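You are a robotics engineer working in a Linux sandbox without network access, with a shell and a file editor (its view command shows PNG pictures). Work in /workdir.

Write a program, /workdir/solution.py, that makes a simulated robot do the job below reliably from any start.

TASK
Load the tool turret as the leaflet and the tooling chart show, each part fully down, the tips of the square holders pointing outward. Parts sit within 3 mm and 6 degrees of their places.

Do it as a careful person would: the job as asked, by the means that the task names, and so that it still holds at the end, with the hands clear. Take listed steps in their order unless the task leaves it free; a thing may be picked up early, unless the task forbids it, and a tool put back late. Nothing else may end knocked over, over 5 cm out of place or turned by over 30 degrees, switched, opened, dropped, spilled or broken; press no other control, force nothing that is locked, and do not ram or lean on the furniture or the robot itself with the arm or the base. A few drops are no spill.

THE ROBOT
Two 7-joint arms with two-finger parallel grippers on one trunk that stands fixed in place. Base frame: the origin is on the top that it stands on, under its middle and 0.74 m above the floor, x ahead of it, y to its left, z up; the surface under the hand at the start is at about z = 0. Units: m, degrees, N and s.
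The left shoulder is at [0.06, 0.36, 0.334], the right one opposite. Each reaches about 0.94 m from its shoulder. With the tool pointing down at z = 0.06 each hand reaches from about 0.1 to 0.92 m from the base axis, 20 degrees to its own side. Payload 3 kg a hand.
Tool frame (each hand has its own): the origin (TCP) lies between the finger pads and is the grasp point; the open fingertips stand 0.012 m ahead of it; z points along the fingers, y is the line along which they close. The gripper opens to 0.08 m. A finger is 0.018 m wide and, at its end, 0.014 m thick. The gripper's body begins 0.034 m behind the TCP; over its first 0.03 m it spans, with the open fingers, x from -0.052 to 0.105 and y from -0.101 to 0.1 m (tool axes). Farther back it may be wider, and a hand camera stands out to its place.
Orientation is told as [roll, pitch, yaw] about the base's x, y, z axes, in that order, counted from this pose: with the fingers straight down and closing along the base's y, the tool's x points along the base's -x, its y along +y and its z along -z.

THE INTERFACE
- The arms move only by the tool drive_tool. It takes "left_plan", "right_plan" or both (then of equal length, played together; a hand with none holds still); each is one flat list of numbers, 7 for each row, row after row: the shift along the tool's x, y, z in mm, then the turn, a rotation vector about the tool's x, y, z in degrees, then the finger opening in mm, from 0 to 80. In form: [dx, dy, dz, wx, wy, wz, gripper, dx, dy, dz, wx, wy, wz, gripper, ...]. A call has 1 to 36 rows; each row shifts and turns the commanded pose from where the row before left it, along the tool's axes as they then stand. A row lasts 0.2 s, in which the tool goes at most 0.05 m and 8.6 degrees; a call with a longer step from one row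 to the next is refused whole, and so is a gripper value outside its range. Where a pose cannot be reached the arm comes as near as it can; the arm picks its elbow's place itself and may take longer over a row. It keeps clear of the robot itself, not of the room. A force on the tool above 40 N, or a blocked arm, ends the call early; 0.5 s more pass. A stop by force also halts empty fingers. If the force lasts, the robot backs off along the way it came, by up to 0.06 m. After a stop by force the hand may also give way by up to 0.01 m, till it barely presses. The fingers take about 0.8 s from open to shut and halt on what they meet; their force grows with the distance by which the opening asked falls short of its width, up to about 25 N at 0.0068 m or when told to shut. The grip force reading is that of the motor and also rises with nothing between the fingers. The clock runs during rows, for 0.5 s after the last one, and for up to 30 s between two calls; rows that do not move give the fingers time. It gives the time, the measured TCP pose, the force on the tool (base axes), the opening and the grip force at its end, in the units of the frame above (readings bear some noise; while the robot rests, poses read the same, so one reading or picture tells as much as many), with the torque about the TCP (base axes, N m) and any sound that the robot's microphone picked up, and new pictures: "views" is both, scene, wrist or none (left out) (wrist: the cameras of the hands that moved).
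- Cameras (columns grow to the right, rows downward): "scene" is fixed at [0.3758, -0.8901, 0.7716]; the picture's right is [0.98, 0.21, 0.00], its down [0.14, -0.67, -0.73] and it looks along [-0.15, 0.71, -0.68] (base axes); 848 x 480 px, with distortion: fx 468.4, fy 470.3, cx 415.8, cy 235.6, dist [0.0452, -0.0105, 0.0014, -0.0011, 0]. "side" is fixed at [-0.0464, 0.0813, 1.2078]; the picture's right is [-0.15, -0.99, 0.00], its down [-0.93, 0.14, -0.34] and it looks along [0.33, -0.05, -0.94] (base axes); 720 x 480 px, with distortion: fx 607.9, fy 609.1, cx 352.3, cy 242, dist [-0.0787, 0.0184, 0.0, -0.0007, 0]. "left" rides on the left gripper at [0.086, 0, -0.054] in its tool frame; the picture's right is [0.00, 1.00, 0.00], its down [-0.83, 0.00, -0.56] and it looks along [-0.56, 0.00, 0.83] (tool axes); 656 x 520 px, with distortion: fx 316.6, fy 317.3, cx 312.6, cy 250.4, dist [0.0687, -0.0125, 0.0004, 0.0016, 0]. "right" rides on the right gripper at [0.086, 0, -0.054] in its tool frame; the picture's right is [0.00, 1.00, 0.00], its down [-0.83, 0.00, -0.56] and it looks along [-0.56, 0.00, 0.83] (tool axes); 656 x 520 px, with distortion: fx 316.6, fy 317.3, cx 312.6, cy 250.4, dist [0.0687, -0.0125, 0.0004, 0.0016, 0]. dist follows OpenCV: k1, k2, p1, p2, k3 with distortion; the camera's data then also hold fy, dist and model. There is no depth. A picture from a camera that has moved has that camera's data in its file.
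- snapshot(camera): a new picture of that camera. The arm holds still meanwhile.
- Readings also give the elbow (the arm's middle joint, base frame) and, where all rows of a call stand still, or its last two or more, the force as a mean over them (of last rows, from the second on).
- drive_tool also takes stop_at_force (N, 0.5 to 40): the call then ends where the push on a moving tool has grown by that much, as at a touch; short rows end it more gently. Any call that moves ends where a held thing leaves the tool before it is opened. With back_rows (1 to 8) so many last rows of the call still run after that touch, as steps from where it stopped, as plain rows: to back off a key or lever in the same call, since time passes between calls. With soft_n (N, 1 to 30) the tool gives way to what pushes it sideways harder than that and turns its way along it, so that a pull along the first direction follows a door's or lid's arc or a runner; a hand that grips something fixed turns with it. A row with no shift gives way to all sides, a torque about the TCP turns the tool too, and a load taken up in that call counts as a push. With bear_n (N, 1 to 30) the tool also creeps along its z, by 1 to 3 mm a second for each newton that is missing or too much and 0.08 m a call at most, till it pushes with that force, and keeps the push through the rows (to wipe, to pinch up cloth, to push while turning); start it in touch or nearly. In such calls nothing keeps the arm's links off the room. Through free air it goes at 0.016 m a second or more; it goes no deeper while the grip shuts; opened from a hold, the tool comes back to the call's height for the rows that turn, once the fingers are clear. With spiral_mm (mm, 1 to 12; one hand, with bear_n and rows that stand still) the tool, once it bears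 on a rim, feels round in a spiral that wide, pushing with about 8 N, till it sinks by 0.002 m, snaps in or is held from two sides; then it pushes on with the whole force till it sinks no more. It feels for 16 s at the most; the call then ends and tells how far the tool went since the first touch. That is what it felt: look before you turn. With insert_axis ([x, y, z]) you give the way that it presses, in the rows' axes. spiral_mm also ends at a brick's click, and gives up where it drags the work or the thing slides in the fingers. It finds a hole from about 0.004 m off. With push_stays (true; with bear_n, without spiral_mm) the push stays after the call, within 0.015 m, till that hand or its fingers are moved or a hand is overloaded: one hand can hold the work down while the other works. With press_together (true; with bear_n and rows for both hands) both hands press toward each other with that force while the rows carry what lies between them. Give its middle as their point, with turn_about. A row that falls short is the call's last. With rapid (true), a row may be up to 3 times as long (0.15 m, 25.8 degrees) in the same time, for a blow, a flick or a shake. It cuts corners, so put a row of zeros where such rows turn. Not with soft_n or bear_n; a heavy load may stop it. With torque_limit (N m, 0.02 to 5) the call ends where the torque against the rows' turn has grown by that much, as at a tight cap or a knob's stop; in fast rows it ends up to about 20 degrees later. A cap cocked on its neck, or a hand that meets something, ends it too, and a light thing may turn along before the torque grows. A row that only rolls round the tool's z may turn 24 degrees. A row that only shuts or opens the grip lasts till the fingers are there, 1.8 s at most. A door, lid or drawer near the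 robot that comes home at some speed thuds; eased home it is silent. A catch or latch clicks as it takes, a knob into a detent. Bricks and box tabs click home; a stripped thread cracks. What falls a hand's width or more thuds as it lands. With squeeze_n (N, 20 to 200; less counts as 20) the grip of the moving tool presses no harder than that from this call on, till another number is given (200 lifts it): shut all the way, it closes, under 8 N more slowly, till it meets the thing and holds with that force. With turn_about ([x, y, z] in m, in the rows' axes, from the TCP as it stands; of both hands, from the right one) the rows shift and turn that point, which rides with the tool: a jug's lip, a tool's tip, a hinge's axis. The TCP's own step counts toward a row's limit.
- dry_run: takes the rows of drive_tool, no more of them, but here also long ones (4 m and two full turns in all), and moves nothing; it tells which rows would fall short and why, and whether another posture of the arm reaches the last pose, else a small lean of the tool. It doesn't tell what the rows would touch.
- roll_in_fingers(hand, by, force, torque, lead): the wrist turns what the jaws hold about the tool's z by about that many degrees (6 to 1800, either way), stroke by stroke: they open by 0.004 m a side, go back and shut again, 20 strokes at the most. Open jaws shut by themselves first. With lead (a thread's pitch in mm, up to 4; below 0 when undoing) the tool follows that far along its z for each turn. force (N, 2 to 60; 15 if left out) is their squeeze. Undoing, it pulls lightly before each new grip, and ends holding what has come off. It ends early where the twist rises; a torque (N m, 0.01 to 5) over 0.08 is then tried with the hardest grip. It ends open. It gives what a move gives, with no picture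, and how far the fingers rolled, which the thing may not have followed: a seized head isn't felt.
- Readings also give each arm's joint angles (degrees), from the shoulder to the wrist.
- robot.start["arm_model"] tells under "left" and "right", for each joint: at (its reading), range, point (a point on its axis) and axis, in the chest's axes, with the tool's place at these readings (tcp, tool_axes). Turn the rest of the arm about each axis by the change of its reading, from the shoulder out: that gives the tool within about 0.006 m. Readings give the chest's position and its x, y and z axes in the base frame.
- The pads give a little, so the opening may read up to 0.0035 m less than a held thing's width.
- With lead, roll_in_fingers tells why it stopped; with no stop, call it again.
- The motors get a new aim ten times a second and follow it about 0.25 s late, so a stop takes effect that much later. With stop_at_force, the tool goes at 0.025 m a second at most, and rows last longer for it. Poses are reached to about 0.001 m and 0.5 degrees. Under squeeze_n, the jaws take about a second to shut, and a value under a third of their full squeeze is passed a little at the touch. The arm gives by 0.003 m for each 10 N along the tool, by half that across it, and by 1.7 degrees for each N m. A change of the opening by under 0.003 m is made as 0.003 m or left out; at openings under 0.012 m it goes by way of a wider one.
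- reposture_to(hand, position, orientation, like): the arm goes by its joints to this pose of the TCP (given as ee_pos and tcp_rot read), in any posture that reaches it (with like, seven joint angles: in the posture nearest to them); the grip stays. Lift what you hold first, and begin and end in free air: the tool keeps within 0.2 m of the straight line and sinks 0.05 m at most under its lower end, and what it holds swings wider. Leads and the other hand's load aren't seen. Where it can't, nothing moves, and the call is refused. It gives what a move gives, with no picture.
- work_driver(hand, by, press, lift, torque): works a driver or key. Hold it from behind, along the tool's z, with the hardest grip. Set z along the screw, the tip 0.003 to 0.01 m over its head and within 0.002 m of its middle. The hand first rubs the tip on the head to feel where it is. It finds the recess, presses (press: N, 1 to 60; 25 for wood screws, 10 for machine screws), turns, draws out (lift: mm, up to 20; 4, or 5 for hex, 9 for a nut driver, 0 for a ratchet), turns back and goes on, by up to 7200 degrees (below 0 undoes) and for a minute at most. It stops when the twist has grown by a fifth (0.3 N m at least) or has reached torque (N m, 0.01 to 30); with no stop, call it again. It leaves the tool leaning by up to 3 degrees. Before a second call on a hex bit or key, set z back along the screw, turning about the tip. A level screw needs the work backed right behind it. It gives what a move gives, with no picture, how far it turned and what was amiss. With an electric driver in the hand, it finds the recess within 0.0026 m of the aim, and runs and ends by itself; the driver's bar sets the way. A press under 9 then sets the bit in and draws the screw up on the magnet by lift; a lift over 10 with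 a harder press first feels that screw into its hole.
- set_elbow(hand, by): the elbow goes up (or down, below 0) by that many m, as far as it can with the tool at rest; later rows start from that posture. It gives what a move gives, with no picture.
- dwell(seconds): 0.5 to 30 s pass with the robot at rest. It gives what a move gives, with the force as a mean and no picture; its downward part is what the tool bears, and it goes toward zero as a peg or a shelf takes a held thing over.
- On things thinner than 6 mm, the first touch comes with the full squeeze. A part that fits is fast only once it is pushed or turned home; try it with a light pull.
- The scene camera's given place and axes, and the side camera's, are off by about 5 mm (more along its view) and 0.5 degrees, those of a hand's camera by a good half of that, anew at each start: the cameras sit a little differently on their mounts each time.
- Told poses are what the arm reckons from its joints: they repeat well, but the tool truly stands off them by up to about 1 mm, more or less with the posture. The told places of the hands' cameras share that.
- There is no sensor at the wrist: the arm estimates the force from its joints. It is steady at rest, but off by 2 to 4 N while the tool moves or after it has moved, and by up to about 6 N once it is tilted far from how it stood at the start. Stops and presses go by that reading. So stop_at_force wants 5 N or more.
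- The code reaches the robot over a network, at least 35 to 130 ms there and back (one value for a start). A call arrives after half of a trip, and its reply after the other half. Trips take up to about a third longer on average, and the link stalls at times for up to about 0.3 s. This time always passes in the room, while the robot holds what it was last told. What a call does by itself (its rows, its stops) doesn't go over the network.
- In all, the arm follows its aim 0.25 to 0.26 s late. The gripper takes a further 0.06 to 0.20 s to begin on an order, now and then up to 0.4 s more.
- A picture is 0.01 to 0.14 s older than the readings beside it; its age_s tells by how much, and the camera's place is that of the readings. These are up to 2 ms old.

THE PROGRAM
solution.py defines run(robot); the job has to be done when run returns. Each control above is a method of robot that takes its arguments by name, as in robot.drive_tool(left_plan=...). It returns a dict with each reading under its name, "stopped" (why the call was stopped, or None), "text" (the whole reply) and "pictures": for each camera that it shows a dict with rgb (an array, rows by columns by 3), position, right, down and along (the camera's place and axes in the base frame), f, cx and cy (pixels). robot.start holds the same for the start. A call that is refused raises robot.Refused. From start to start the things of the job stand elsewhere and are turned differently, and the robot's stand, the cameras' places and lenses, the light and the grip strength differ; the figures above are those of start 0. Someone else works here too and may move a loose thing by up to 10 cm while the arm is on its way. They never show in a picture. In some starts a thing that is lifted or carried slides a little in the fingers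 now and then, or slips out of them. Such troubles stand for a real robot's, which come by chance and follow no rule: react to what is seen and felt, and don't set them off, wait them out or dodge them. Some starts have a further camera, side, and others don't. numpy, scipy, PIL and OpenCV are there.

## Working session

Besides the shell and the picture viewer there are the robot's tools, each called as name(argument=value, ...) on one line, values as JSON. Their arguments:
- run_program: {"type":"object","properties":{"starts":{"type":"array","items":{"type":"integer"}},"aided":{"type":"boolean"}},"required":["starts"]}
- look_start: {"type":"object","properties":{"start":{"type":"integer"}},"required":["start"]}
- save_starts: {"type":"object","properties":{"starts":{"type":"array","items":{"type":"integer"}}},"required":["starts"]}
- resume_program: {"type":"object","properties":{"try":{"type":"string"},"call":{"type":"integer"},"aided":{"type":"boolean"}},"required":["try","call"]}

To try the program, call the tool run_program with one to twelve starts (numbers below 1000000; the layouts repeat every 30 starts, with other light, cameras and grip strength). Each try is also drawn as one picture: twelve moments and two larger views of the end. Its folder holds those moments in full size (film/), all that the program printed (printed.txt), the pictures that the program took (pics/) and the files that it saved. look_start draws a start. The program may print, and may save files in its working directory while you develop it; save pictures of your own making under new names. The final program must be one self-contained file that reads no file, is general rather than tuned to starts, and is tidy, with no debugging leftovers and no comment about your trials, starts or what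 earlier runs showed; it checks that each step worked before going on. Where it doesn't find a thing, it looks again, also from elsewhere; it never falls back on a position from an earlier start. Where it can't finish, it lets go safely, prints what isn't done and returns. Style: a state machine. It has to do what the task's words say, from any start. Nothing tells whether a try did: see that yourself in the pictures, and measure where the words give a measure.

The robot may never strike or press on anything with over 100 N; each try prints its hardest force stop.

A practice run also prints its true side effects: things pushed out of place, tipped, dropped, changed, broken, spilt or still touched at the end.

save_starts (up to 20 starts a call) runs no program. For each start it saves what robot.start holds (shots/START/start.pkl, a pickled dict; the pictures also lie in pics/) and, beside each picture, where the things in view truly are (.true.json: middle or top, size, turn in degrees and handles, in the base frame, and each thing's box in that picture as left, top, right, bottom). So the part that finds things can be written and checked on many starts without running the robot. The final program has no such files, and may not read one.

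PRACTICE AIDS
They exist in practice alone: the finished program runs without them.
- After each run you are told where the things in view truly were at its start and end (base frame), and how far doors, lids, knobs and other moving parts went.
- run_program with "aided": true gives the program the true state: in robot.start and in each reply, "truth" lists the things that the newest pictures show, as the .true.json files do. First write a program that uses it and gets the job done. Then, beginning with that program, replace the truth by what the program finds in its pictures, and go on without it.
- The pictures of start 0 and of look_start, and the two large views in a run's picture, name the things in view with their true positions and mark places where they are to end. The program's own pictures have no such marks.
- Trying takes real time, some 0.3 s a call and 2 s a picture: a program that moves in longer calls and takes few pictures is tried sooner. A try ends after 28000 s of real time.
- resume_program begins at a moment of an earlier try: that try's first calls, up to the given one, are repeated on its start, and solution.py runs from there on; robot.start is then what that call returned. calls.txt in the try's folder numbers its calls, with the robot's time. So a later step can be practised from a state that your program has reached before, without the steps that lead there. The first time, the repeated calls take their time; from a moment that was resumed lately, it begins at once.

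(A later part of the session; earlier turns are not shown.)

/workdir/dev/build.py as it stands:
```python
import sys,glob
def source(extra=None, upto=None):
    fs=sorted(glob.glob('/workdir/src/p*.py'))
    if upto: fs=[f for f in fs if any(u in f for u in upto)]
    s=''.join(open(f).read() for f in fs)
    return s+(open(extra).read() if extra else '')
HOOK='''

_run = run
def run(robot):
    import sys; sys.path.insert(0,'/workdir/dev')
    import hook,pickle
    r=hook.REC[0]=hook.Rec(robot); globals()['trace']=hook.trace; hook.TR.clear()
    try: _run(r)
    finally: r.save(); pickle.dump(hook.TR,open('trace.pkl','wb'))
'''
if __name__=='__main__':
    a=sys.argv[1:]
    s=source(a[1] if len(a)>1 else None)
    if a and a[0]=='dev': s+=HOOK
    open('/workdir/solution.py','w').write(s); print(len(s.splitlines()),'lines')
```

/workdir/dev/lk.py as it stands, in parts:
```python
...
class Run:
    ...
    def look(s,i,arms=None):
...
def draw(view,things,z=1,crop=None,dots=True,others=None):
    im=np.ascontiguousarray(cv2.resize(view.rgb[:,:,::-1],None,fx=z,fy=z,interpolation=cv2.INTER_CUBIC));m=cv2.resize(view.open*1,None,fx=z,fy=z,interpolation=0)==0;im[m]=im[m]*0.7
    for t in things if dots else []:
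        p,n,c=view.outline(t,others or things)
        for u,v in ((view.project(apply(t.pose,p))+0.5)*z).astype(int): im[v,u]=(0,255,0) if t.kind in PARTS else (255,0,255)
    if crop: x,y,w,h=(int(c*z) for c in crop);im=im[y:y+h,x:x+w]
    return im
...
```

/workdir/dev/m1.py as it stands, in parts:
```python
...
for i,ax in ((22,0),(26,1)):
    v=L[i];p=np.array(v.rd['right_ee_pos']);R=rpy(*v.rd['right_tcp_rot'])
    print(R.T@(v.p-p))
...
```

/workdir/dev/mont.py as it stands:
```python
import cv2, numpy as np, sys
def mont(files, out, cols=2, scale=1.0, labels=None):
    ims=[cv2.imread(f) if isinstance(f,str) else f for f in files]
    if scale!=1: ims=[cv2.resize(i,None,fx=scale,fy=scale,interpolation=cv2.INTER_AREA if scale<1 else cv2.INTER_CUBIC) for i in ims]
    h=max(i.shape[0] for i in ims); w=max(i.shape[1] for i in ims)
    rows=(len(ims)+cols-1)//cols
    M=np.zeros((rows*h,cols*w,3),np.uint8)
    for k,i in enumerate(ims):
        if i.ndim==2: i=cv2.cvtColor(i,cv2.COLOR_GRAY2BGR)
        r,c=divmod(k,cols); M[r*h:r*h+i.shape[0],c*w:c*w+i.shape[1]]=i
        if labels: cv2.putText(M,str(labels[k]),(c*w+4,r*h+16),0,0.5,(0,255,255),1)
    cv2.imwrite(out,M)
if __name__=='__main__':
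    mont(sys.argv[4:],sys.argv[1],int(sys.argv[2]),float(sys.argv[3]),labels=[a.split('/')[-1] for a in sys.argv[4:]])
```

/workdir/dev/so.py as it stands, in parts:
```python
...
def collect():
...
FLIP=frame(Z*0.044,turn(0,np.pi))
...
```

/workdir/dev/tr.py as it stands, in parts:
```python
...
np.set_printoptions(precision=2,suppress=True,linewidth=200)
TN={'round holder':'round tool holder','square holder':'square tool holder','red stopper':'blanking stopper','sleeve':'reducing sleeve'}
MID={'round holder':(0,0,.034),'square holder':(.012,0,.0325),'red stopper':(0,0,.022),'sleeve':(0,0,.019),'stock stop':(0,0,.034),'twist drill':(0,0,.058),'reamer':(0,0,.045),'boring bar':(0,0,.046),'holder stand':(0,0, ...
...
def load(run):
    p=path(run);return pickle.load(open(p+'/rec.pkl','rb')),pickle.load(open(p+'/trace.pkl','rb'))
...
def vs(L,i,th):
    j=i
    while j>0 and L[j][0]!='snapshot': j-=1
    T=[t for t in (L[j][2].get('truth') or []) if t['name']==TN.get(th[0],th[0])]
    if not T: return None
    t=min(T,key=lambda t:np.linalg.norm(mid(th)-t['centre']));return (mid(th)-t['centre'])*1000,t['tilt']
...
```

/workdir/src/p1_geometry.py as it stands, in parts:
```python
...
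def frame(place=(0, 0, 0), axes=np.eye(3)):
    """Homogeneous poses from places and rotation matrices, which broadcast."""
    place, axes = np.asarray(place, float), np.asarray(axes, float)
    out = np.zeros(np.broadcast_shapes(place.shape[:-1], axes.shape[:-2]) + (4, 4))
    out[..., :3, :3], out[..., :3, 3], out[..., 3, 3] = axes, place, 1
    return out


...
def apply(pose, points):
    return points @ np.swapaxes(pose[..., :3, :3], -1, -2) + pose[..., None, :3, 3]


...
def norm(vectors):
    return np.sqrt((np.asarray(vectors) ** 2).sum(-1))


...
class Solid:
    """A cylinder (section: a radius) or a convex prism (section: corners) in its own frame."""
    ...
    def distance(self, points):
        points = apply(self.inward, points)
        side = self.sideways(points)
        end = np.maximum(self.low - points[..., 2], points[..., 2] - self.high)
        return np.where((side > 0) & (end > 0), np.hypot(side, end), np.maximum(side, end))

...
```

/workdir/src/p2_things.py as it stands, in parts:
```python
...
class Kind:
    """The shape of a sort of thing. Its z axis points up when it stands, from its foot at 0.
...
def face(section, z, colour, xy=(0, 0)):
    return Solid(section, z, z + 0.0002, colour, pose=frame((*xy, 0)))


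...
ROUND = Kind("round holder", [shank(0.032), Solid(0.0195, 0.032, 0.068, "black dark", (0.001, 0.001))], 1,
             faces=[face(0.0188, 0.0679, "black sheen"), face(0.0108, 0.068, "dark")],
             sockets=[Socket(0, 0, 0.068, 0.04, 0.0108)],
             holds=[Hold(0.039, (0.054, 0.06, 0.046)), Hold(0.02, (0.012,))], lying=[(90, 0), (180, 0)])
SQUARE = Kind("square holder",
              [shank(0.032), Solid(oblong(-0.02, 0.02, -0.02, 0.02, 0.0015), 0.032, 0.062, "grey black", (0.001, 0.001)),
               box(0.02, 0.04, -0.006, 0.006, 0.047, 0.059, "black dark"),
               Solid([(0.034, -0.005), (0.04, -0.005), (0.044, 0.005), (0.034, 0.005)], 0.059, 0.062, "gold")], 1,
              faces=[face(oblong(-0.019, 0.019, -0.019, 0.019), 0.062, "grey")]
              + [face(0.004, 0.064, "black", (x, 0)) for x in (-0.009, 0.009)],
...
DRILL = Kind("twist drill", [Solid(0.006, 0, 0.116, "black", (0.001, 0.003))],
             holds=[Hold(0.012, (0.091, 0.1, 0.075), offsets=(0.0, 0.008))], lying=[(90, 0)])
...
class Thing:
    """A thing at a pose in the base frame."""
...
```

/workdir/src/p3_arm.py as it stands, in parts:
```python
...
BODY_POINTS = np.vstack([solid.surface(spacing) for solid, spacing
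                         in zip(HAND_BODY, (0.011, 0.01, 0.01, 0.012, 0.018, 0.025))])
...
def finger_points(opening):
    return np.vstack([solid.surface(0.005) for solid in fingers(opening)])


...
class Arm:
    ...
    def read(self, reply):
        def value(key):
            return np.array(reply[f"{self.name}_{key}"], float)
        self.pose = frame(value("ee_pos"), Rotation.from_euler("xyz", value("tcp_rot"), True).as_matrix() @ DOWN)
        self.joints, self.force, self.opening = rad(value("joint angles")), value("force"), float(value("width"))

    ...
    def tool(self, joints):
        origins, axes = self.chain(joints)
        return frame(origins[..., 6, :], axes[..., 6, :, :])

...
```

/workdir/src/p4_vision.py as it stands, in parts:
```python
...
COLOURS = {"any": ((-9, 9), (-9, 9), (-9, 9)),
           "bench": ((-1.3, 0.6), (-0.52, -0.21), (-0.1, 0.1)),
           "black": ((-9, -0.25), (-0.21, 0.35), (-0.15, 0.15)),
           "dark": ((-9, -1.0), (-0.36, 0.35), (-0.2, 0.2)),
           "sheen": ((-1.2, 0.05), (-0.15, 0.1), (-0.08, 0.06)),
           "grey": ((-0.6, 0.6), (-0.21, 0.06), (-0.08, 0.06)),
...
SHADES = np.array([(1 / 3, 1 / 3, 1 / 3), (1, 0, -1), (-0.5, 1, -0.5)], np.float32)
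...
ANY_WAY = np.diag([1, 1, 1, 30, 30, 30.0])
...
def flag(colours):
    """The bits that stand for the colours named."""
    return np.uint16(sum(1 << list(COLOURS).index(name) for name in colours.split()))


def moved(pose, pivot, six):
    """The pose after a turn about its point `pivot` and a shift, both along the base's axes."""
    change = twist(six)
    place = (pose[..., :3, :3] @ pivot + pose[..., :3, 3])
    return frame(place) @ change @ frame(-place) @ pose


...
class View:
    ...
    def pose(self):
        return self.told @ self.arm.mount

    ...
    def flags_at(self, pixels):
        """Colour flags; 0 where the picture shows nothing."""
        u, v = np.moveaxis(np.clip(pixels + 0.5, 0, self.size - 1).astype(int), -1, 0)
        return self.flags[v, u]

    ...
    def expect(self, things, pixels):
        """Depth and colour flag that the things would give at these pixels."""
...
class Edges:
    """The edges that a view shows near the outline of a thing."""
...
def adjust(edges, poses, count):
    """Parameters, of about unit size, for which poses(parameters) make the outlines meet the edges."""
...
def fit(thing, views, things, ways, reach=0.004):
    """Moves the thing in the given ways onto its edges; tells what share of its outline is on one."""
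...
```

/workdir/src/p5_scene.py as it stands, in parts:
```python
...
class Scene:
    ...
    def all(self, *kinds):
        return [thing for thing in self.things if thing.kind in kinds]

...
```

View /workdir/view/a.png

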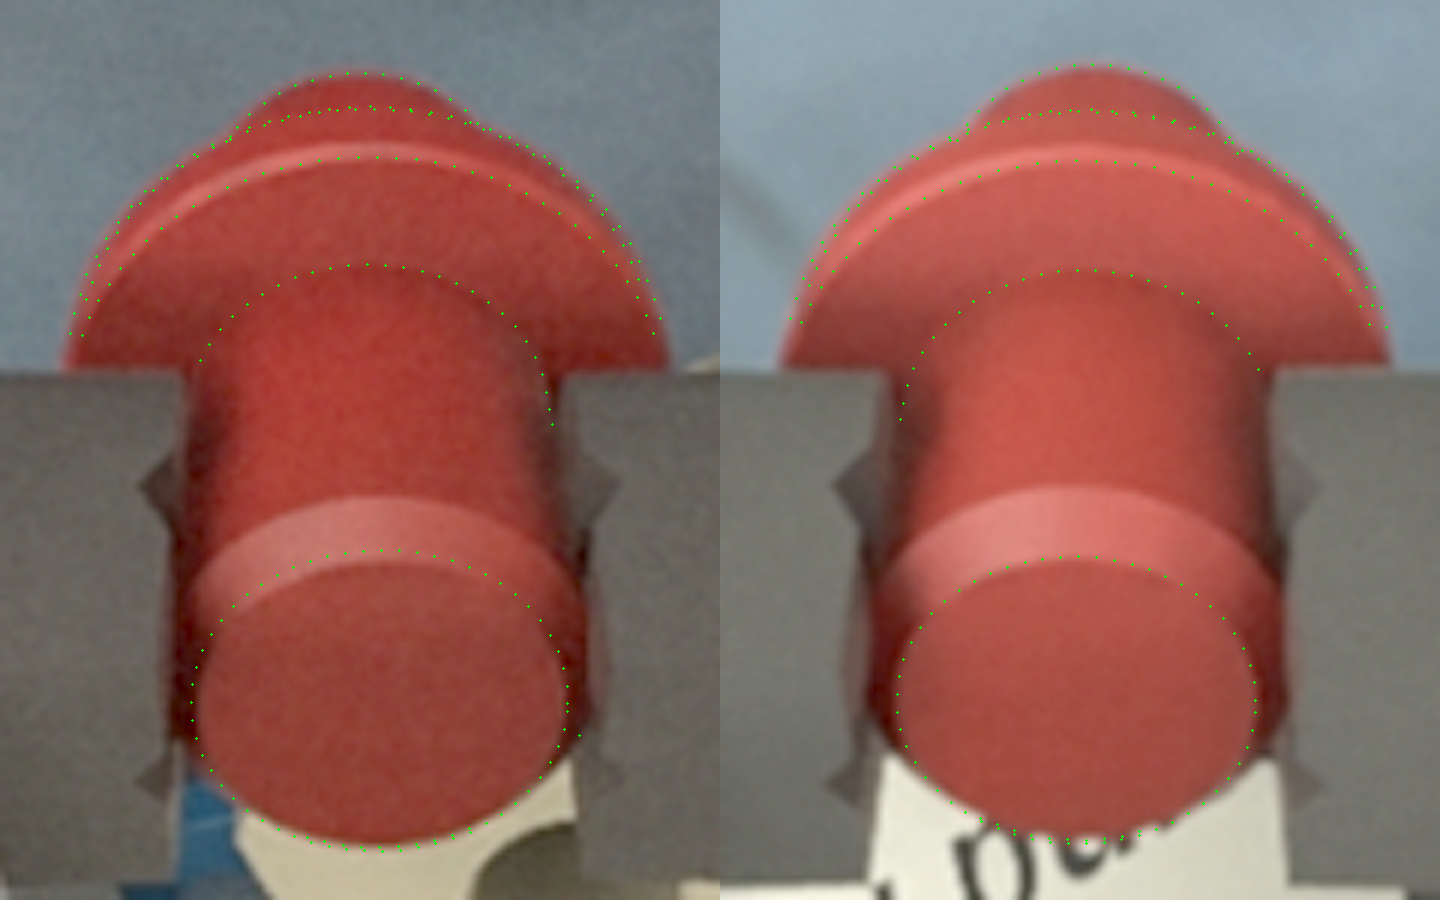

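```bash
cd /workdir/dev; cat > so2.py <<'E'
from so import *
D=collect()
def mk(lo=20,hi=25,b=2,f=0.5,faces='abc'):
    lo,hi,b,f=np.array([lo,hi,b,f])/1000
    F={'a':[face(0.01-b,0.044,'red'),face(0.01-b,-0.0002,'red')],'b':[face(0.01,0.044-b-0.0001,'red'),face(0.01,b-0.0001,'red')],'c':[face(0.017-f,hi,'red'),face(0.017-f,lo-0.0002,'red')]}
    return Kind('red stopper',[Solid(0.01,0,lo,'red',(b,0)),Solid(0.017,lo,hi,'red',(f,f)),Solid(0.01,hi,0.044,'red',(0,b))],1,faces=sum((F[c] for c in faces),[]))
def test(K,label):
  print(label);out=[]
  for run,obs in D:
    line=[]
    for i,v,others,P,held,tilt in obs[1:4]:
        th=Thing(K,P);w=ANY_WAY[:3] if P[2,2]>0.99 else ANY_WAY;fit(th,[v],others,w,0.002);s=[]
        for Q in (th.pose,th.pose@FLIP):
            t=Thing(K,Q);s.append(fit(t,[v],others,w,0.001))
        line.append(round(100*(s[0]-s[1])))
    out.append(('*' if obs[0][5]>90 else '')+','.join(map(str,line)))
  print('   ',*out)
for kw in [{},dict(faces='a'),dict(faces='ac'),dict(faces='ab'),dict(faces=''),dict(f=0.7),dict(b=1.8)]: test(mk(**kw),kw)
E
python so2.py
```

```text
{}
    19,15,8 10,8,4 4,3,2 16,13,11 8,5,5 19,17,10 *-4,-5,-3 7,6,7 19,13,13 2,2,1 15,17,13  16,8,11 5,3,4 16,12,13
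{'faces': 'a'}
    16,13,6 9,5,3 0,0,-1 11,9,10 8,3,1 14,11,7 *-3,-3,-3 8,4,5 16,9,8 0,1,-1 14,15,10  17,22,33 3,2,3 11,7,10
{'faces': 'ac'}
    17,12,6 12,7,4 3,1,1 15,9,8 9,5,3 16,11,7 *-4,0,1 8,6,8 22,10,9 1,2,1 17,14,10  5,8,10 8,4,3 13,10,10
{'faces': 'ab'}
    18,12,12 7,5,3 2,4,0 13,8,8 9,4,2 15,13,6 *-4,-6,-5 8,5,5 16,11,10 2,4,2 14,17,11  18,30,29 4,2,3 13,8,10
{'faces': ''}
    17,15,13 8,7,8 0,-1,0 13,11,15 6,2,10 16,15,10 *-6,-10,-8 9,6,7 17,15,12 1,1,3 14,15,13  13,8,13 4,2,2 10,11,11
{'f': 0.7}
    18,11,14 10,6,4 4,3,0 17,9,10 9,4,3 18,13,12 *-5,-9,-7 9,5,6 20,11,10 4,1,0 16,14,12  22,20,10 8,3,2 14,9,11
{'b': 1.8}
    17,13,12 11,7,4 3,2,3 16,11,11 7,5,4 19,16,9 *-7,-8,-7 8,4,7 19,12,11 3,1,0 15,15,14  16,19,13 6,0,1 16,10,10
```

```bash
cd /workdir/dev; cat > so4.py <<'E'
from so import *
D=collect()
def kinds(b=2,f=0.5,faces='abc',half=2.5):
    b,f,half=b/1000,f/1000,half/1000;lo,hi=0.022-half,0.022+half
    F={'a':[face(0.01-b,0.044,'red'),face(0.01-b,-0.0002,'red')],'b':[face(0.01,0.044-b-0.0001,'red'),face(0.01,b-0.0001,'red')],'c':[]}
    return (Kind('pin',[Solid(0.01,0,0.044,'red',(b,b))],faces=sum((F[c] for c in faces),[])),
       Kind('flange',[Solid(0.017,lo,hi,'red',(f,f))],faces=[face(0.017-f,hi,'red'),face(0.017-f,lo-0.0002,'red')]*('c' in faces)))
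def offset(K,P,views,others,ways):
    pin,fl=Thing(K[0],P),Thing(K[1],P);s=0
    for reach in(0.002,0.0015,0.001,0.0007,0.0007):
        edges=[Edges(v,t,others+[pin,fl],reach) for v in views for t in(pin,fl)]
        def poses(p):
            Q=moved(pin.pose,K[0].middle,0.004*p[1:]@ways);return [Q,Q@frame(Z*(s+0.004*p[0]))]*len(views)
        p=adjust(edges,poses,len(ways)+1);pin.pose,fl.pose=poses(p)[:2];s+=0.004*p[0]
    return s*1000,edges,pin,fl
def test(K,label,ways=ANY_WAY[:3]):
  print(label);out=[]
  for run,obs in D:
    line=[]
    for i,v,others,P,held,tilt in obs[1:4]:
        line.append(round(10*offset(K,P,[v],others,ways if P[2,2]>0.99 else ANY_WAY)[0]))
    out.append(('*' if obs[0][5]>90 else '')+','.join(map(str,line)))
  print('   ',*out)
if __name__=='__main__':
  for kw in [{},dict(faces='a'),dict(faces='ac'),dict(faces='ab'),dict(faces=''),dict(f=0.7,faces='ab'),dict(b=1.8,faces='ab')]: test(kinds(**kw),kw)
  test(kinds(faces='ab'),'any',ANY_WAY)
E
python so4.py
```

```text
{}
    6,5,13 5,8,13 5,23,49 6,7,10 4,6,-12 4,7,13 *-8,-4,-4 3,7,-11 6,8,7 3,4,5 5,7,7  4,4,5 4,6,5 5,7,6
{'faces': 'a'}
    6,5,12 4,6,11 3,-2,6 5,6,9 4,5,-10 4,7,11 *-9,-3,-2 3,5,6 5,7,5 0,5,7 5,7,7  4,5,5 3,6,4 4,6,6
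{'faces': 'ac'}
    6,6,14 5,8,15 4,19,29 5,8,10 4,7,-17 4,8,14 *-8,1,3 3,7,-11 6,8,8 2,4,10 5,7,8  4,5,5 4,7,5 5,8,7
{'faces': 'ab'}
    6,5,11 5,6,2 5,25,57 6,6,9 5,5,-5 4,6,12 *-9,-6,-5 3,6,6 5,7,5 3,6,8 6,6,6  4,5,5 3,6,4 5,6,6
{'faces': ''}
    5,6,12 4,7,14 -1,4,7 4,7,10 5,4,17 4,7,11 *-11,-6,-7 2,6,7 5,7,6 -1,1,4 5,7,7  3,5,5 7,4,2 4,7,6
{'f': 0.7, 'faces': 'ab'}
    5,3,9 4,4,-1 6,20,56 6,4,7 5,3,-7 4,4,10 *-8,-8,-7 4,4,4 5,5,4 4,4,6 6,4,4  5,5,5 5,4,2 5,4,4
{'b': 1.8, 'faces': 'ab'}
    5,3,10 5,4,8 8,6,42 6,4,8 6,2,-5 5,5,10 *-8,-9,-8 4,4,4 5,5,4 3,1,3 6,5,5  6,6,5 5,2,0 5,5,4
any
    6,4,4 5,5,5 -4,-23,-18 6,4,4 5,6,4 4,4,3 *-8,-6,-3 4,5,5 5,5,5 -4,3,4 6,5,4  4,5,5 4,7,5 5,4,4
```

```bash
cd /workdir/dev; python tr.py 013_start1 -q | head -24; python tr.py 013_start6 -q | head -24; python tr.py 013_start5 -q | grep -v "^[0-9]* lower" | head -40;
```

```text
57 == PLAN square holder [192. 262.  32.] tilt 0 right lean 15 cost 4.5 job 1 q [ 50  31  28 115 -11  25 -30]
81 lower short 0.0 [-0.7  0.4 -2.6]  the force on the t
84 confirm square holder [-0.27  0.57  0.43] moved [-0.4  0.2  0. ] err[-0.5 -0.2 -0.5] tilt 0.0/0
84 == PLAN square holder [131. -50.  32.] tilt 0 left lean 15 cost 2.6 job 6 q [ 53   4  26 148  16  39  39]
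90 confirm square holder [0.27 0.4  0.52] moved [ 0.6 -0.3  0. ] err[-0.3 -0.5 -0.5] tilt 0.0/0
90 --RECOVER cpu 60 real 221
91 --REVIEW cpu 60 real 222
101 == PLAN square holder [131. -50.  32.] tilt 0 left lean 15 cost 2.6 job 6 q [ 55   4  24 148  17  38  40]
107 confirm square holder [0.28 0.41 0.53] moved [ 0.8 -0.   0. ] err[-0.4 -0.6 -0.5] tilt 0.0/0
107 --RECOVER cpu 62 real 239
108 --REVIEW cpu 62 real 240
117 == PLAN square holder [131. -50.  33.] tilt 0 left lean 15 cost 2.6 job 6 q [ 55   4  24 148  17  38  40]
123 confirm square holder [0.27 0.42 0.53] moved [ 1.1 -0.   0. ] err[-0.2 -0.6 -0.5] tilt 0.0/0
123 --RECOVER cpu 63 real 256
124 --REVIEW cpu 63 real 257
133 == PLAN square holder [131. -51.  33.] tilt 0 left lean 15 cost 2.6 job 6 q [ 54   4  24 148  17  38  39]
139 confirm square holder [0.28 0.41 0.54] moved [1.  0.1 0. ] err[-0.4 -0.6 -0.5] tilt 0.0/0
139 --RECOVER cpu 65 real 273
140 --REVIEW cpu 65 real 274
149 == PLAN square holder [131. -51.  33.] tilt 0 left lean 15 cost 2.6 job 6 q [ 55   4  24 148  17  38  40]
155 confirm square holder [0.27 0.4  0.55] moved [0.8 0.  0. ] err[-0.3 -0.6 -0.5] tilt 0.0/0
155 --RECOVER cpu 67 real 288
156 --REVIEW cpu 67 real 289
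165 == PLAN square holder [131. -50.  33.] tilt 0 left lean 15 cost 2.6 job 6 q [ 55   4  23 148  17  38  40]
58 == PLAN square holder [ 75. 102.  32.] tilt 0 right lean 15 cost 4.4 job 1 q [   6   57   81  133  -54   68 -115]
70 confirm square holder [-0.28  0.38  0.3 ] moved [0.8 0.7 0. ] err[ 3.  -1.7 -0.5] tilt 0.0/0
70 --RECOVER cpu 53 real 199
71 --REVIEW cpu 53 real 200
85 == PLAN square holder [ 75. 103.  32.] tilt 0 right lean 15 cost 4.4 job 1 q [   7   55   80  133  -52   66 -115]
97 confirm square holder [-0.25  0.4   0.34] moved [0.6 0.5 0. ] err[ 2.6 -1.7 -0.5] tilt 0.0/0
97 --RECOVER cpu 56 real 226
98 --REVIEW cpu 56 real 227
111 == PLAN square holder [ 75. 103.  32.] tilt 0 right lean 15 cost 4.4 job 1 q [   6   55   80  133  -52   66 -115]
123 confirm square holder [-0.28  0.34  0.3 ] moved [0.5 0.5 0. ] err[ 2.8 -1.9 -0.5] tilt 0.0/0
123 --RECOVER cpu 58 real 253
124 --REVIEW cpu 58 real 254
137 == PLAN square holder [ 75. 103.  32.] tilt 0 right lean 15 cost 4.4 job 1 q [   7   54   80  133  -51   65 -115]
150 confirm square holder [-0.29  0.37  0.42] moved [0.3 0.5 0. ] err[ 2.5 -2.  -0.5] tilt 0.0/0
150 --RECOVER cpu 61 real 277
151 --REVIEW cpu 61 real 277
164 == PLAN square holder [ 75. 103.  32.] tilt 0 right lean 15 cost 4.4 job 1 q [   7   54   80  133  -51   65 -115]
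177 confirm square holder [-0.27  0.39  0.34] moved [ 0.2  0.5 -0. ] err[ 2.6 -1.7 -0.5] tilt 0.0/0
177 --RECOVER cpu 63 real 300
178 --REVIEW cpu 63 real 301
191 confirm holder stand [0. 0. 0.] moved [0. 0. 0.] err[0.7 0.2 0. ] tilt 0.0/0
191 == PLAN square holder [ 75. 103.  32.] tilt 0 right lean 15 cost 4.4 job 1 q [   7   54   80  133  -52   65 -115]
203 confirm square holder [-0.29  0.37  0.35] moved [0.9 1.1 0. ] err[ 3.1 -1.4 -0.5] tilt 0.0/0
203 --RECOVER cpu 66 real 324
56 == PLAN square holder [105. 177.  32.] tilt 0 right lean 0 cost 3.0 job 1 q [ 60  21  26 127 -15  35 -15]
67 confirm square holder [0.26 0.59 0.43] moved [-0.   0.1  0. ] err[ 0.6  0.1 -0.5] tilt 0.0/0
79 spiral short 0.9 [ 0.2 -0.7  2.1] it sank and bears a
81 --RECOVER cpu 52 real 217
82 --REVIEW cpu 52 real 218
92 == PLAN square holder [193. -36.  33.] tilt 0 left lean 15 cost 3.7 job 6 q [ 68   5   3 145  -4  45  -6]
98 confirm square holder [0.26 0.41 0.41] moved [-0.2 -0.2  0. ] err[ 0.4 -0.2 -0.5] tilt 0.0/0
98 --RECOVER cpu 54 real 236
99 --REVIEW cpu 54 real 237
109 == PLAN square holder [193. -36.  33.] tilt 0 right lean 0 cost 3.7 job 6 q [ 70  -6  -1 163   0  23 -31]
115 confirm square holder [0.23 0.56 0.45] moved [-0.4 -0.2  0. ] err[ 0.1  0.3 -0.5] tilt 0.0/0
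129 == PLAN red stopper [300. 260.  22.] tilt 0 right lean 0 cost 1.8 job 3 q [  38   43   35   99  -31   49 -184]
149 spiral short 0.3 [ 0.  -1.5  6.2] it sank and bears a
152 == PLAN red stopper [ 131. -199.   22.] tilt 0 left lean 30 cost 4.8 job 8 q [ 39  29  39 124  21  36  70]
176 == PLAN round holder [435. -74.  34.] tilt 0 right lean 0 cost 1.6 job 2 q [ 31   8   6 143  -2  29 -64]
200 spiral short -0.8 [-4.   2.6  7.8] 
202 --RECOVER cpu 67 real 370
203 --REVIEW cpu 67 real 370
213 == PLAN round holder [ 398. -180.   34.] tilt 0 left lean 0 cost 1.5 job 4 q [ 46  31  13 107  -9  43  11]
232 == PLAN round holder [129.  45.  34.] tilt 0 right lean 15 cost 4.1 job 5 q [ 41   2  36 150  22  37  49]
255 == PLAN round holder [134. 599.  34.] tilt 0 left lean 30 cost 4.0 job 7 q [-58 -12  -9 164 -15  57 -10]
279 == PLAN sleeve [399. 472.  19.] tilt 0 left lean 15 cost 2.7 job 2 q [-18   0  -1 154   4  41   7]
298 == PLAN sleeve [116. -65.  19.] tilt 0 left lean 15 cost 2.9 job 5 q [ 58   6  21 148  25  31  58]
317 == PLAN stock stop [  79. -136.   34.] tilt 0 left lean 15 cost 2.9 job 7 q [ 50  19  36 129  -4  49  35]
327 STOP stopped (left hand): the held thing left the tool; the commanded pose is now the measured 
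327 --RECOVER cpu 88 real 550
328 --REVIEW cpu 88 real 551
341 == PLAN boring bar [319. 487.  50.] tilt 0 left lean 30 cost 2.2 job 4 q [-34  -7  10 155  -2  61  -5]
362 == PLAN reamer [ 369. -318.   49.] tilt 0 left lean 15 cost 1.9 job 5 q [  50   42   18   92  -21   35 -164]
383 --REVIEW cpu 96 real 667
390 == PLAN twist drill [265. 499.  62.] tilt 0 left lean 30 cost 2.6 job 2 q [-34 -18  -4 162   5  65   8]
410 == PLAN stock stop [ 105. -167.   15.] tilt 83 left lean 7 cost 5.5 job None q [  25   36   58  133  -64   36 -100]
435 == PLAN stock stop [495. 545.  15.] tilt 83 left lean 8 cost 4.0 job 7 q [-36  13  10 145  16  20 -86]
455 --INSPECT cpu 107 real 817
471 --LET_GO cpu 112 real 847
calls 474 cpu 112 real 856Exception ignored on flushing sys.stdout:
BrokenPipeError: [Errno 32] Broken pipe
Exception ignored on flushing sys.stdout:
BrokenPipeError: [Errno 32] Broken pipe
```

```bash
cd /workdir/dev; python tr.py 013_start7 -q | grep -v "^[0-9]* lower short [-01]" | cut -c1-170 | head -70; cat ../runs/013_start7/printed.txt
```

```text
54 == PLAN sleeve [210. -30.  19.] tilt 0 left lean 0 cost 3.0 job None q [ 66   3   3 153   0  24  73]
74 == PLAN square holder [ 183. -249.   33.] tilt 0 left lean 15 cost 3.4 job 1 q [ 49  31  29 115   0  34 -74]
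93 lower short 31.1 [-3.4  0.6 -3.9] he force on the too
95 spiral short 0.7 [-1.   2.2  3.8] t sank and bears ag
98 == PLAN square holder [277. 142.  32.] tilt 0 right lean 0 cost 1.6 job 6 q [ 44  20  23 128 -14  35 -78]
121 == PLAN red stopper [162.  54.  22.] tilt 0 right lean 0 cost 2.5 job 3 q [  64    5   11  151   -3   23 -103]
140 spiral short 0.7 [-1.9 -3.3  7.5] it sank and bears a
142 --RECOVER cpu 66 real 289
143 --REVIEW cpu 66 real 290
149 == PLAN red stopper [ 433. -277.   17.] tilt 70 right lean 29 cost 9.9 job 8 q [  27    7   -7  150  -47   39 -114]
152 glance round holder [-0.94  0.03] err[-16.6 -79.4  15. ] tilt 0.0/75
152 --RECOVER cpu 67 real 300
153 --REVIEW cpu 67 real 302
160 confirm round holder [-0.91  0.05  0.05] moved [-0.6  1.9  0. ] err[-15.2 -69.6  14. ] tilt 0.0/90
160 == PLAN red stopper [ 432. -276.   17.] tilt 70 right lean 25 cost 4.9 job 8 q [  8  12   4 139   2  54   5]
180 spiral short -0.0 [ 0.7 -0.3  6.2] it sank and bears a
183 == PLAN round holder [379. 157.  34.] tilt 0 right lean 15 cost 1.9 job 2 q [ 40  30  23 108 -31  55 -46]
204 == PLAN round holder [171. 247.  34.] tilt 0 right lean 15 cost 1.7 job 4 q [ 56  27  22 119   7  28 -64]
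224 == PLAN round holder [ 196. -149.   34.] tilt 0 left lean 0 cost 1.7 job 5 q [ 53  16  22 132 -10  34   0]
248 == PLAN round holder [ 490. -234.   20.] tilt 90 left lean 0 cost 2.8 job None q [ 45  47  10  84 -10  50 -44]
267 lower short 4.4 [-3.   0.8 -5.5] the force on the to
267 --RECOVER cpu 83 real 441
276 lower short 3.7 [-1.7 -0.3 -4. ] the force on the to
276 --RECOVER cpu 83 real 453
288 == PLAN round holder [481. 517.  20.] tilt 90 left lean 15 cost 6.1 job 7 q [ 12  11 -28 149 -29  19 101]
307 lower short 29.3 [-1.5 -1.  -2.5] he force on the too
309 spiral short 0.7 [-5.1  1.2 13. ] 
311 --RECOVER cpu 87 real 538
312 --REVIEW cpu 87 real 539
319 == PLAN sleeve [502. 196.  19.] tilt 0 left lean 0 cost 1.5 job 2 q [ 13  10   7 143  -3  27  10]
339 == PLAN sleeve [520. 360.  19.] tilt 0 left lean 0 cost 1.4 job 5 q [ -1   9   1 145   0  26  18]
358 == PLAN stock stop [ 205. -343.   34.] tilt 0 left lean 30 cost 3.0 job 7 q [ 33  51  48 100 -15  29 -57]
379 == PLAN boring bar [334. 409.  50.] tilt 0 left lean 30 cost 2.3 job 4 q [-14  -8   5 157  -2  61  -4]
399 == PLAN reamer [ 400. -429.   49.] tilt 0 right lean 15 cost 1.6 job 5 q [-21  -7   8 156   8  45  12]
420 --REVIEW cpu 100 real 758
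426 == PLAN twist drill [279. 404.  62.] tilt 0 right lean 30 cost 3.0 job 2 q [ 39  58  45  77 -16  40 -53]
448 --RECOVER cpu 108 real 817
449 --REVIEW cpu 108 real 818
456 --INSPECT cpu 110 real 829
474 --LET_GO cpu 114 real 862
calls 477 cpu 114 real 871
release: the right hand does not reach
approach: a round holder is not where it was
lower: the round holder stops 4 mm short
lower: the round holder stops 4 mm short
release: the left hand does not reach
release: the twist drill does not stay as it was set
The turret is loaded.
```

```bash
cd /workdir/dev; python - <<'E'
from tr import *
L,T=load('013_start7')
for i in range(120,161):
    n,kw,r=L[i][:3]
    if isinstance(r,str): print(i,n,'REF');continue
    if n=='snapshot': print(i,[(t['centre'],t['tilt']) for t in r.get('truth') or [] if t['name']=='round tool holder' and t['centre'][1]<-0.2])
    elif i>142: print(i,n,r['right_ee_pos'],r['right_tcp_rot'],np.round(r['right_joint angles']),r['right_force'],r['clock'],r['text'][-120:].replace('\n',' ') if 'sound' in r['text'] or 'thud' in r['text'] else '')
print([(t['centre'],t['tilt']) for t in L[0][2]['truth'] if t['name']=='round tool holder'])
E
```

```text
121 [([0.476, -0.304, 0.034], 0)]
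124 [([0.476, -0.304, 0.034], 0)]
127 [([0.476, -0.304, 0.034], 0)]
130 [([0.476, -0.304, 0.034], 0)]
133 [([0.476, -0.304, 0.034], 0)]
136 [([0.476, -0.304, 0.034], 0)]
143 drive_tool [0.3398, -0.0854, 0.2202] [-0.2, -0.4, 90.1] [ 44. -17.   0. 156.   0.  41. -46.] [0.2, -0.2, 0.3] 241.0 
144 reposture_to [0.3213, -0.0816, 0.2486] [-0.1, 15.9, -14.1] [ 35. -17.   6. 149.  18.  59.  45.] [1.2, -1.2, 0.0] 243.9 
145 [([0.476, -0.304, 0.034], 0)]
146 reposture_to [0.3227, -0.0942, 0.2484] [0.0, 16.2, 26.0] [ 32. -15.  11. 146.   8.  65.  12.] [-0.3, -1.4, -0.1] 245.5 
147 [([0.476, -0.304, 0.034], 0)]
148 reposture_to [0.3781, -0.1385, 0.2385] [-0.1, 2.1, 125.9] [ 18. -21.  19. 155.   6.  45. -95.] [0.7, 0.9, 0.2] 248.9 
149 [([0.476, -0.304, 0.034], 0)]
150 drive_tool [0.378, -0.1385, 0.2384] [-0.1, 2.1, 125.8] [ 18. -21.  19. 155.   6.  45. -95.] [0.5, 0.9, 0.2] 251.3 
151 reposture_to [0.447, -0.2723, 0.1034] [28.3, 6.7, 177.2] [  26.    7.   -6.  150.  -47.   39. -114.] [1.0, 1.2, 0.6] 253.3 
152 [([0.492, -0.225, 0.019], 75)]
153 drive_tool [0.4456, -0.2721, 0.2197] [28.1, 6.9, 177.3] [  27.  -12.   -4.  150.  -36.   55. -128.] [1.1, -0.1, -2.0] 254.8 
154 reposture_to [0.4418, -0.2525, 0.2117] [-7.3, 10.9, 50.8] [ 18. -12.   2. 151. -16.  48. -21.] [0.6, 2.4, 1.7] 258.1 
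155 reposture_to [0.4579, -0.2427, 0.2143] [0.1, 2.2, -74.0] [  7. -12.   9. 152.   6.  40.  85.] [0.0, 0.6, 0.3] 261.3 
156 [([0.49, -0.233, 0.02], 90)]
157 reposture_to [0.4587, -0.3125, 0.2249] [-0.1, 16.1, 25.9] [  5.  -8.   3. 142.  -5.  61. -14.] [0.1, 0.2, 0.1] 264.6 
158 [([0.49, -0.233, 0.02], 90)]
159 reposture_to [0.4739, -0.3232, 0.2245] [-0.2, 16.2, 85.9] [  8. -11.   2. 148. -21.  49. -61.] [-1.1, -0.5, 0.2] 266.5 
160 [([0.49, -0.233, 0.02], 90)]
[([0.38, 0.157, 0.034], 0), ([0.171, 0.248, 0.034], 0), ([0.476, -0.304, 0.034], 0), ([0.196, -0.149, 0.034], 0)]
```

```bash
cd /workdir/runs/013_start7; ls . film; sed -n 140,156p calls.txt | cut -c1-200; cd /workdir/dev; python - <<'E'
from lk import *
r=Run('013_start7');print(r.L[151][2]['text']);print(r.L[151][1])
v,sc,arm=r.look(149);q0=arm.joints.copy();arm.read(r.L[151][2]);q1=arm.joints
rd=min(sc.all(ROUND),key=lambda t:norm(t.middle-(0.476,-0.304,0.034)))
Q=np.linspace(q0,q1,11);P=apply(arm.tool(Q),np.vstack([BODY_POINTS,finger_points(0.035)]))
print(np.round(rd.distance(P).min(1)*1000));print([(t.kind.name,t.middle*1000) for t in sc.things if norm(t.middle-(0.48,-0.26,0))<0.15])
E
```

```text
.:
calls.txt
film
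film.png
pics
printed.txt
rec.pkl
solution.py
trace.pkl

film:
00_0s.png
01_25s.png
02_86s.png
03_118s.png
04_150s.png
05_191s.png
06_251s.png
07_312s.png
08_388s.png
09_482s.png
10_628s.png
11_762s.png
140 236.9 s drive_tool
141 238.3 s drive_tool
142 239.8 s drive_tool
143 241.0 s drive_tool
144 243.9 s reposture_to
145 243.9 s snapshot
146 245.5 s reposture_to
147 245.6 s snapshot
148 248.9 s reposture_to
149 248.9 s snapshot
150 251.3 s drive_tool
151 253.3 s reposture_to
152 253.3 s snapshot
153 254.8 s drive_tool
154 258.1 s reposture_to
155 261.3 s reposture_to
156 261.4 s snapshot
clock: 253.3
left_ee_pos: [0.2265, 0.717, 0.422]
left_tcp_rot: [0.0, -0.1, 52.0]
left_force: [-1.4, -0.9, -0.7]
left_wrist_torque: [-0.01, -0.16, 0.01]
left_width: 0.056
left_finger_force: 0.0
left_joint angles: [-64.7, -30.0, -0.2, 135.1, -0.1, 74.8, -12.9]
left_elbow: [0.0228, 0.2821, 0.649]
right_ee_pos: [0.447, -0.2723, 0.1034]
right_tcp_rot: [28.3, 6.7, 177.2]
right_force: [1.0, 1.2, 0.6]
right_wrist_torque: [-0.17, 0.15, -0.13]
right_width: 0.0249
right_finger_force: 0.2
right_joint angles: [26.2, 6.9, -6.4, 149.8, -47.2, 39.3, -114.3]
right_elbow: [0.1711, -0.315, 0.6379]
chest position: [-0.0001, 0.0, 0.334]
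chest axes: [[1.0, 0.0, 0.0], [0.0, 1.0, 0.0], [0.0, 0.0, 1.0]]
head pan, tilt: [6.4, 61.9]
{'hand': 'right', 'position': [0.4468282007259728, -0.27220968689759906, 0.10327346672328139], 'orientation': [28.245501170508934, 6.877180760104821, 177.29096047478902], 'like': [27.203135835654347, 6.875525094989253, -7.344324035118113, 149.92262404953775, -47.44580900757364, 39.03961449931899, -114.105052564274]}
[227. 208. 188. 168. 147. 128. 108.  88.  68.  50.  30.]
[('round holder', array([ 475.24, -304.27,   34.  ])), ('red stopper', array([ 431.14, -276.83,   16.58]))]
```

```bash
cd /workdir/dev; python - <<'E'
from lk import *
ims=[]
for run,i in(('013_start1',90),('013_start6',70),('013_start5',98),('013_start7',448)):
    r=Run(run);v,sc,arm=r.look(i);ims.append(draw(v,sc.things,2,(190,110,260,330)))
    K=SQUARE if i<400 else DRILL
    th=min(sc.all(K),key=lambda t:norm(t.middle-v.tool[:3,3]))
    px=np.stack(np.meshgrid(np.arange(0,656,2),np.arange(0,520,2)),-1).reshape(-1,2).astype(float)
    d,f=v.expect([th],px);d2,_=v.expect(sc.things,px);m=np.isfinite(d)&(d<=d2)&(v.flags_at(px)>0)
    img=cv2.GaussianBlur(v.rgb.astype(np.float32),(0,0),1)/arm.white;sh=np.log(img+0.04)@SHADES.T
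    for fl in np.unique(f[m]):
        g=m&(f==fl);S=sh[px[g,1].astype(int),px[g,0].astype(int)]
        print(run,[n for n in COLOURS if flag(n)&fl],g.sum(),'match',round((v.flags_at(px[g])&fl>0).mean(),2),np.percentile(S,(10,50,90),0).T.round(2).tolist())
mont(ims,'/workdir/view/a.png',4)
E
python tr.py 013_start7 440 460 -c
```

```text
013_start1 ['black'] 100 match 1.0 [[-1.86, -1.36, -1.1], [-0.0, 0.07, 0.21], [-0.0, 0.02, 0.08]]
013_start1 ['black', 'dark'] 130 match 0.87 [[-1.82, -1.7, -1.01], [-0.2, 0.22, 0.29], [0.01, 0.07, 0.09]]
013_start1 ['grey'] 1306 match 0.31 [[-1.09, -0.92, -0.42], [-0.05, 0.01, 0.06], [-0.0, 0.03, 0.06]]
013_start1 ['black', 'grey'] 441 match 0.25 [[-1.11, -0.96, -0.7], [-0.3, -0.26, -0.11], [-0.0, 0.01, 0.03]]
013_start1 ['gold'] 85 match 0.73 [[-1.69, -0.83, -0.51], [0.2, 1.18, 1.63], [0.06, 0.34, 0.53]]
013_start6 ['black'] 90 match 1.0 [[-1.34, -0.77, -0.43], [-0.04, 0.01, 0.03], [-0.02, -0.0, 0.02]]
013_start6 ['black', 'dark'] 735 match 0.91 [[-1.66, -1.58, -0.83], [-0.32, -0.25, 0.18], [-0.02, 0.02, 0.11]]
013_start6 ['grey'] 1099 match 0.47 [[-1.63, -0.66, -0.38], [-0.07, -0.04, -0.01], [-0.01, 0.0, 0.03]]
013_start6 ['black', 'grey'] 2442 match 0.29 [[-1.32, -1.14, -0.87], [-0.32, -0.26, -0.03], [-0.01, 0.02, 0.04]]
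013_start6 ['bench', 'dark', 'steel'] 599 match 0.73 [[-1.23, -0.92, -0.77], [-0.31, -0.23, -0.18], [0.0, 0.02, 0.05]]
013_start6 ['gold'] 351 match 0.79 [[-0.7, -0.44, 0.23], [0.05, 0.73, 1.05], [0.01, 0.15, 0.35]]
013_start5 ['black'] 303 match 0.96 [[-2.28, -1.68, -1.29], [0.04, 0.14, 0.22], [-0.0, 0.05, 0.11]]
013_start5 ['black', 'dark'] 220 match 0.95 [[-1.77, -1.55, -0.94], [0.14, 0.21, 0.3], [-0.0, 0.04, 0.09]]
013_start5 ['grey'] 3651 match 0.05 [[-1.43, -1.12, -0.66], [-0.03, 0.03, 0.14], [0.02, 0.05, 0.1]]
013_start5 ['black', 'grey'] 2364 match 0.9 [[-1.23, -1.03, -0.52], [-0.21, -0.15, -0.05], [-0.0, 0.02, 0.04]]
013_start5 ['bench', 'dark', 'steel'] 122 match 0.8 [[-1.2, -0.85, -0.71], [-0.26, -0.2, -0.16], [0.0, 0.02, 0.04]]
013_start7 ['black'] 1072 match 0.77 [[-1.42, -1.25, -0.27], [-0.25, 0.02, 0.23], [-0.02, 0.0, 0.04]]
440 measure [0.34 0.93 0.7 ] d [-0.   0.5  0.5] rot 0.0 err[-0.9  0.3 -0.6] tilt 0.1/0
443 measure [0.37 0.93 0.71] d [-0. -0.  0.] rot 0.0 err[-1.4  0.1 -0.8] tilt 0.1/0
445 lower short -1.1 [-2.7  1.   5.7] 
448 confirm twist drill [0.44 0.77 0.52] moved [-3.8  1.6  0. ] err[-4.6  1.7 -0. ] tilt 0.0/0
448 --RECOVER cpu 108 real 817
449 --REVIEW cpu 108 real 818
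456 confirm holder stand [0.94 0.94 0.85] moved [-0.  -0.2  0. ] err[-0.8  0.2  0. ] tilt 0.0/0
456 confirm square holder [0.06 0.96 0.74] moved [0.  0.1 0. ] err[-0.   0.  -0.5] tilt 0.0/0
456 confirm square holder [0.23 0.94 0.66] moved [0.4 0.  0. ] err[-0.5  0.2 -0.5] tilt 0.0/0
456 confirm red stopper [0.95 0.95 0.84] moved [0.1 0.4 0. ] err[ 0.   0.2 -0. ] tilt 0.0/0
456 confirm red stopper [0.94 0.94 0.86] moved [-0.   0.5  0. ] err[ 0.2  0.2 -0. ] tilt 0.0/0
456 confirm round holder [0.01 0.74 0.58] moved [ 0.1 -0.3  0. ] err[ 0.2 -0.3 -0. ] tilt 0.0/0
456 confirm round holder [0.13 0.93 0.68] moved [ 0.1 -0.1  0. ] err[-0.2 -0.1 -0. ] tilt 0.0/0
456 confirm round holder [0.16 0.88 0.62] moved [-0.4 -0.2  0. ] err[-0.4 -0.4 -0. ] tilt 0.0/0
456 confirm round holder [0.08 0.94 0.68] moved [0.3 0.8 0. ] err[0.4 0.6 0. ] tilt 0.0/0
456 confirm sleeve [0.98 0.98 0.73] moved [ 0.6 -0.1  0. ] err[-0.2 -0.1 -0. ] tilt 0.0/0
456 confirm sleeve [0.97 0.97 0.82] moved [-0.4  0.1  0. ] err[ 0.6 -0.1 -0. ] tilt 0.0/0
456 confirm stock stop [0.83 0.87 0.75] moved [ 0.4  1.6 -0. ] err[0.4 1.4 0. ] tilt 0.0/0
456 confirm boring bar [0.61 0.89 0.49] moved [-0.2  0.1 -0. ] err[ 0.6  0.  -0. ] tilt 0.0/0
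456 confirm twist drill [-0.02  0.7   0.56] moved [ 0.6 -0.1  0. ] err[-0.3 -0.1 -0. ] tilt 0.0/0
456 --INSPECT cpu 110 real 829
calls 477 cpu 114 real 871
```

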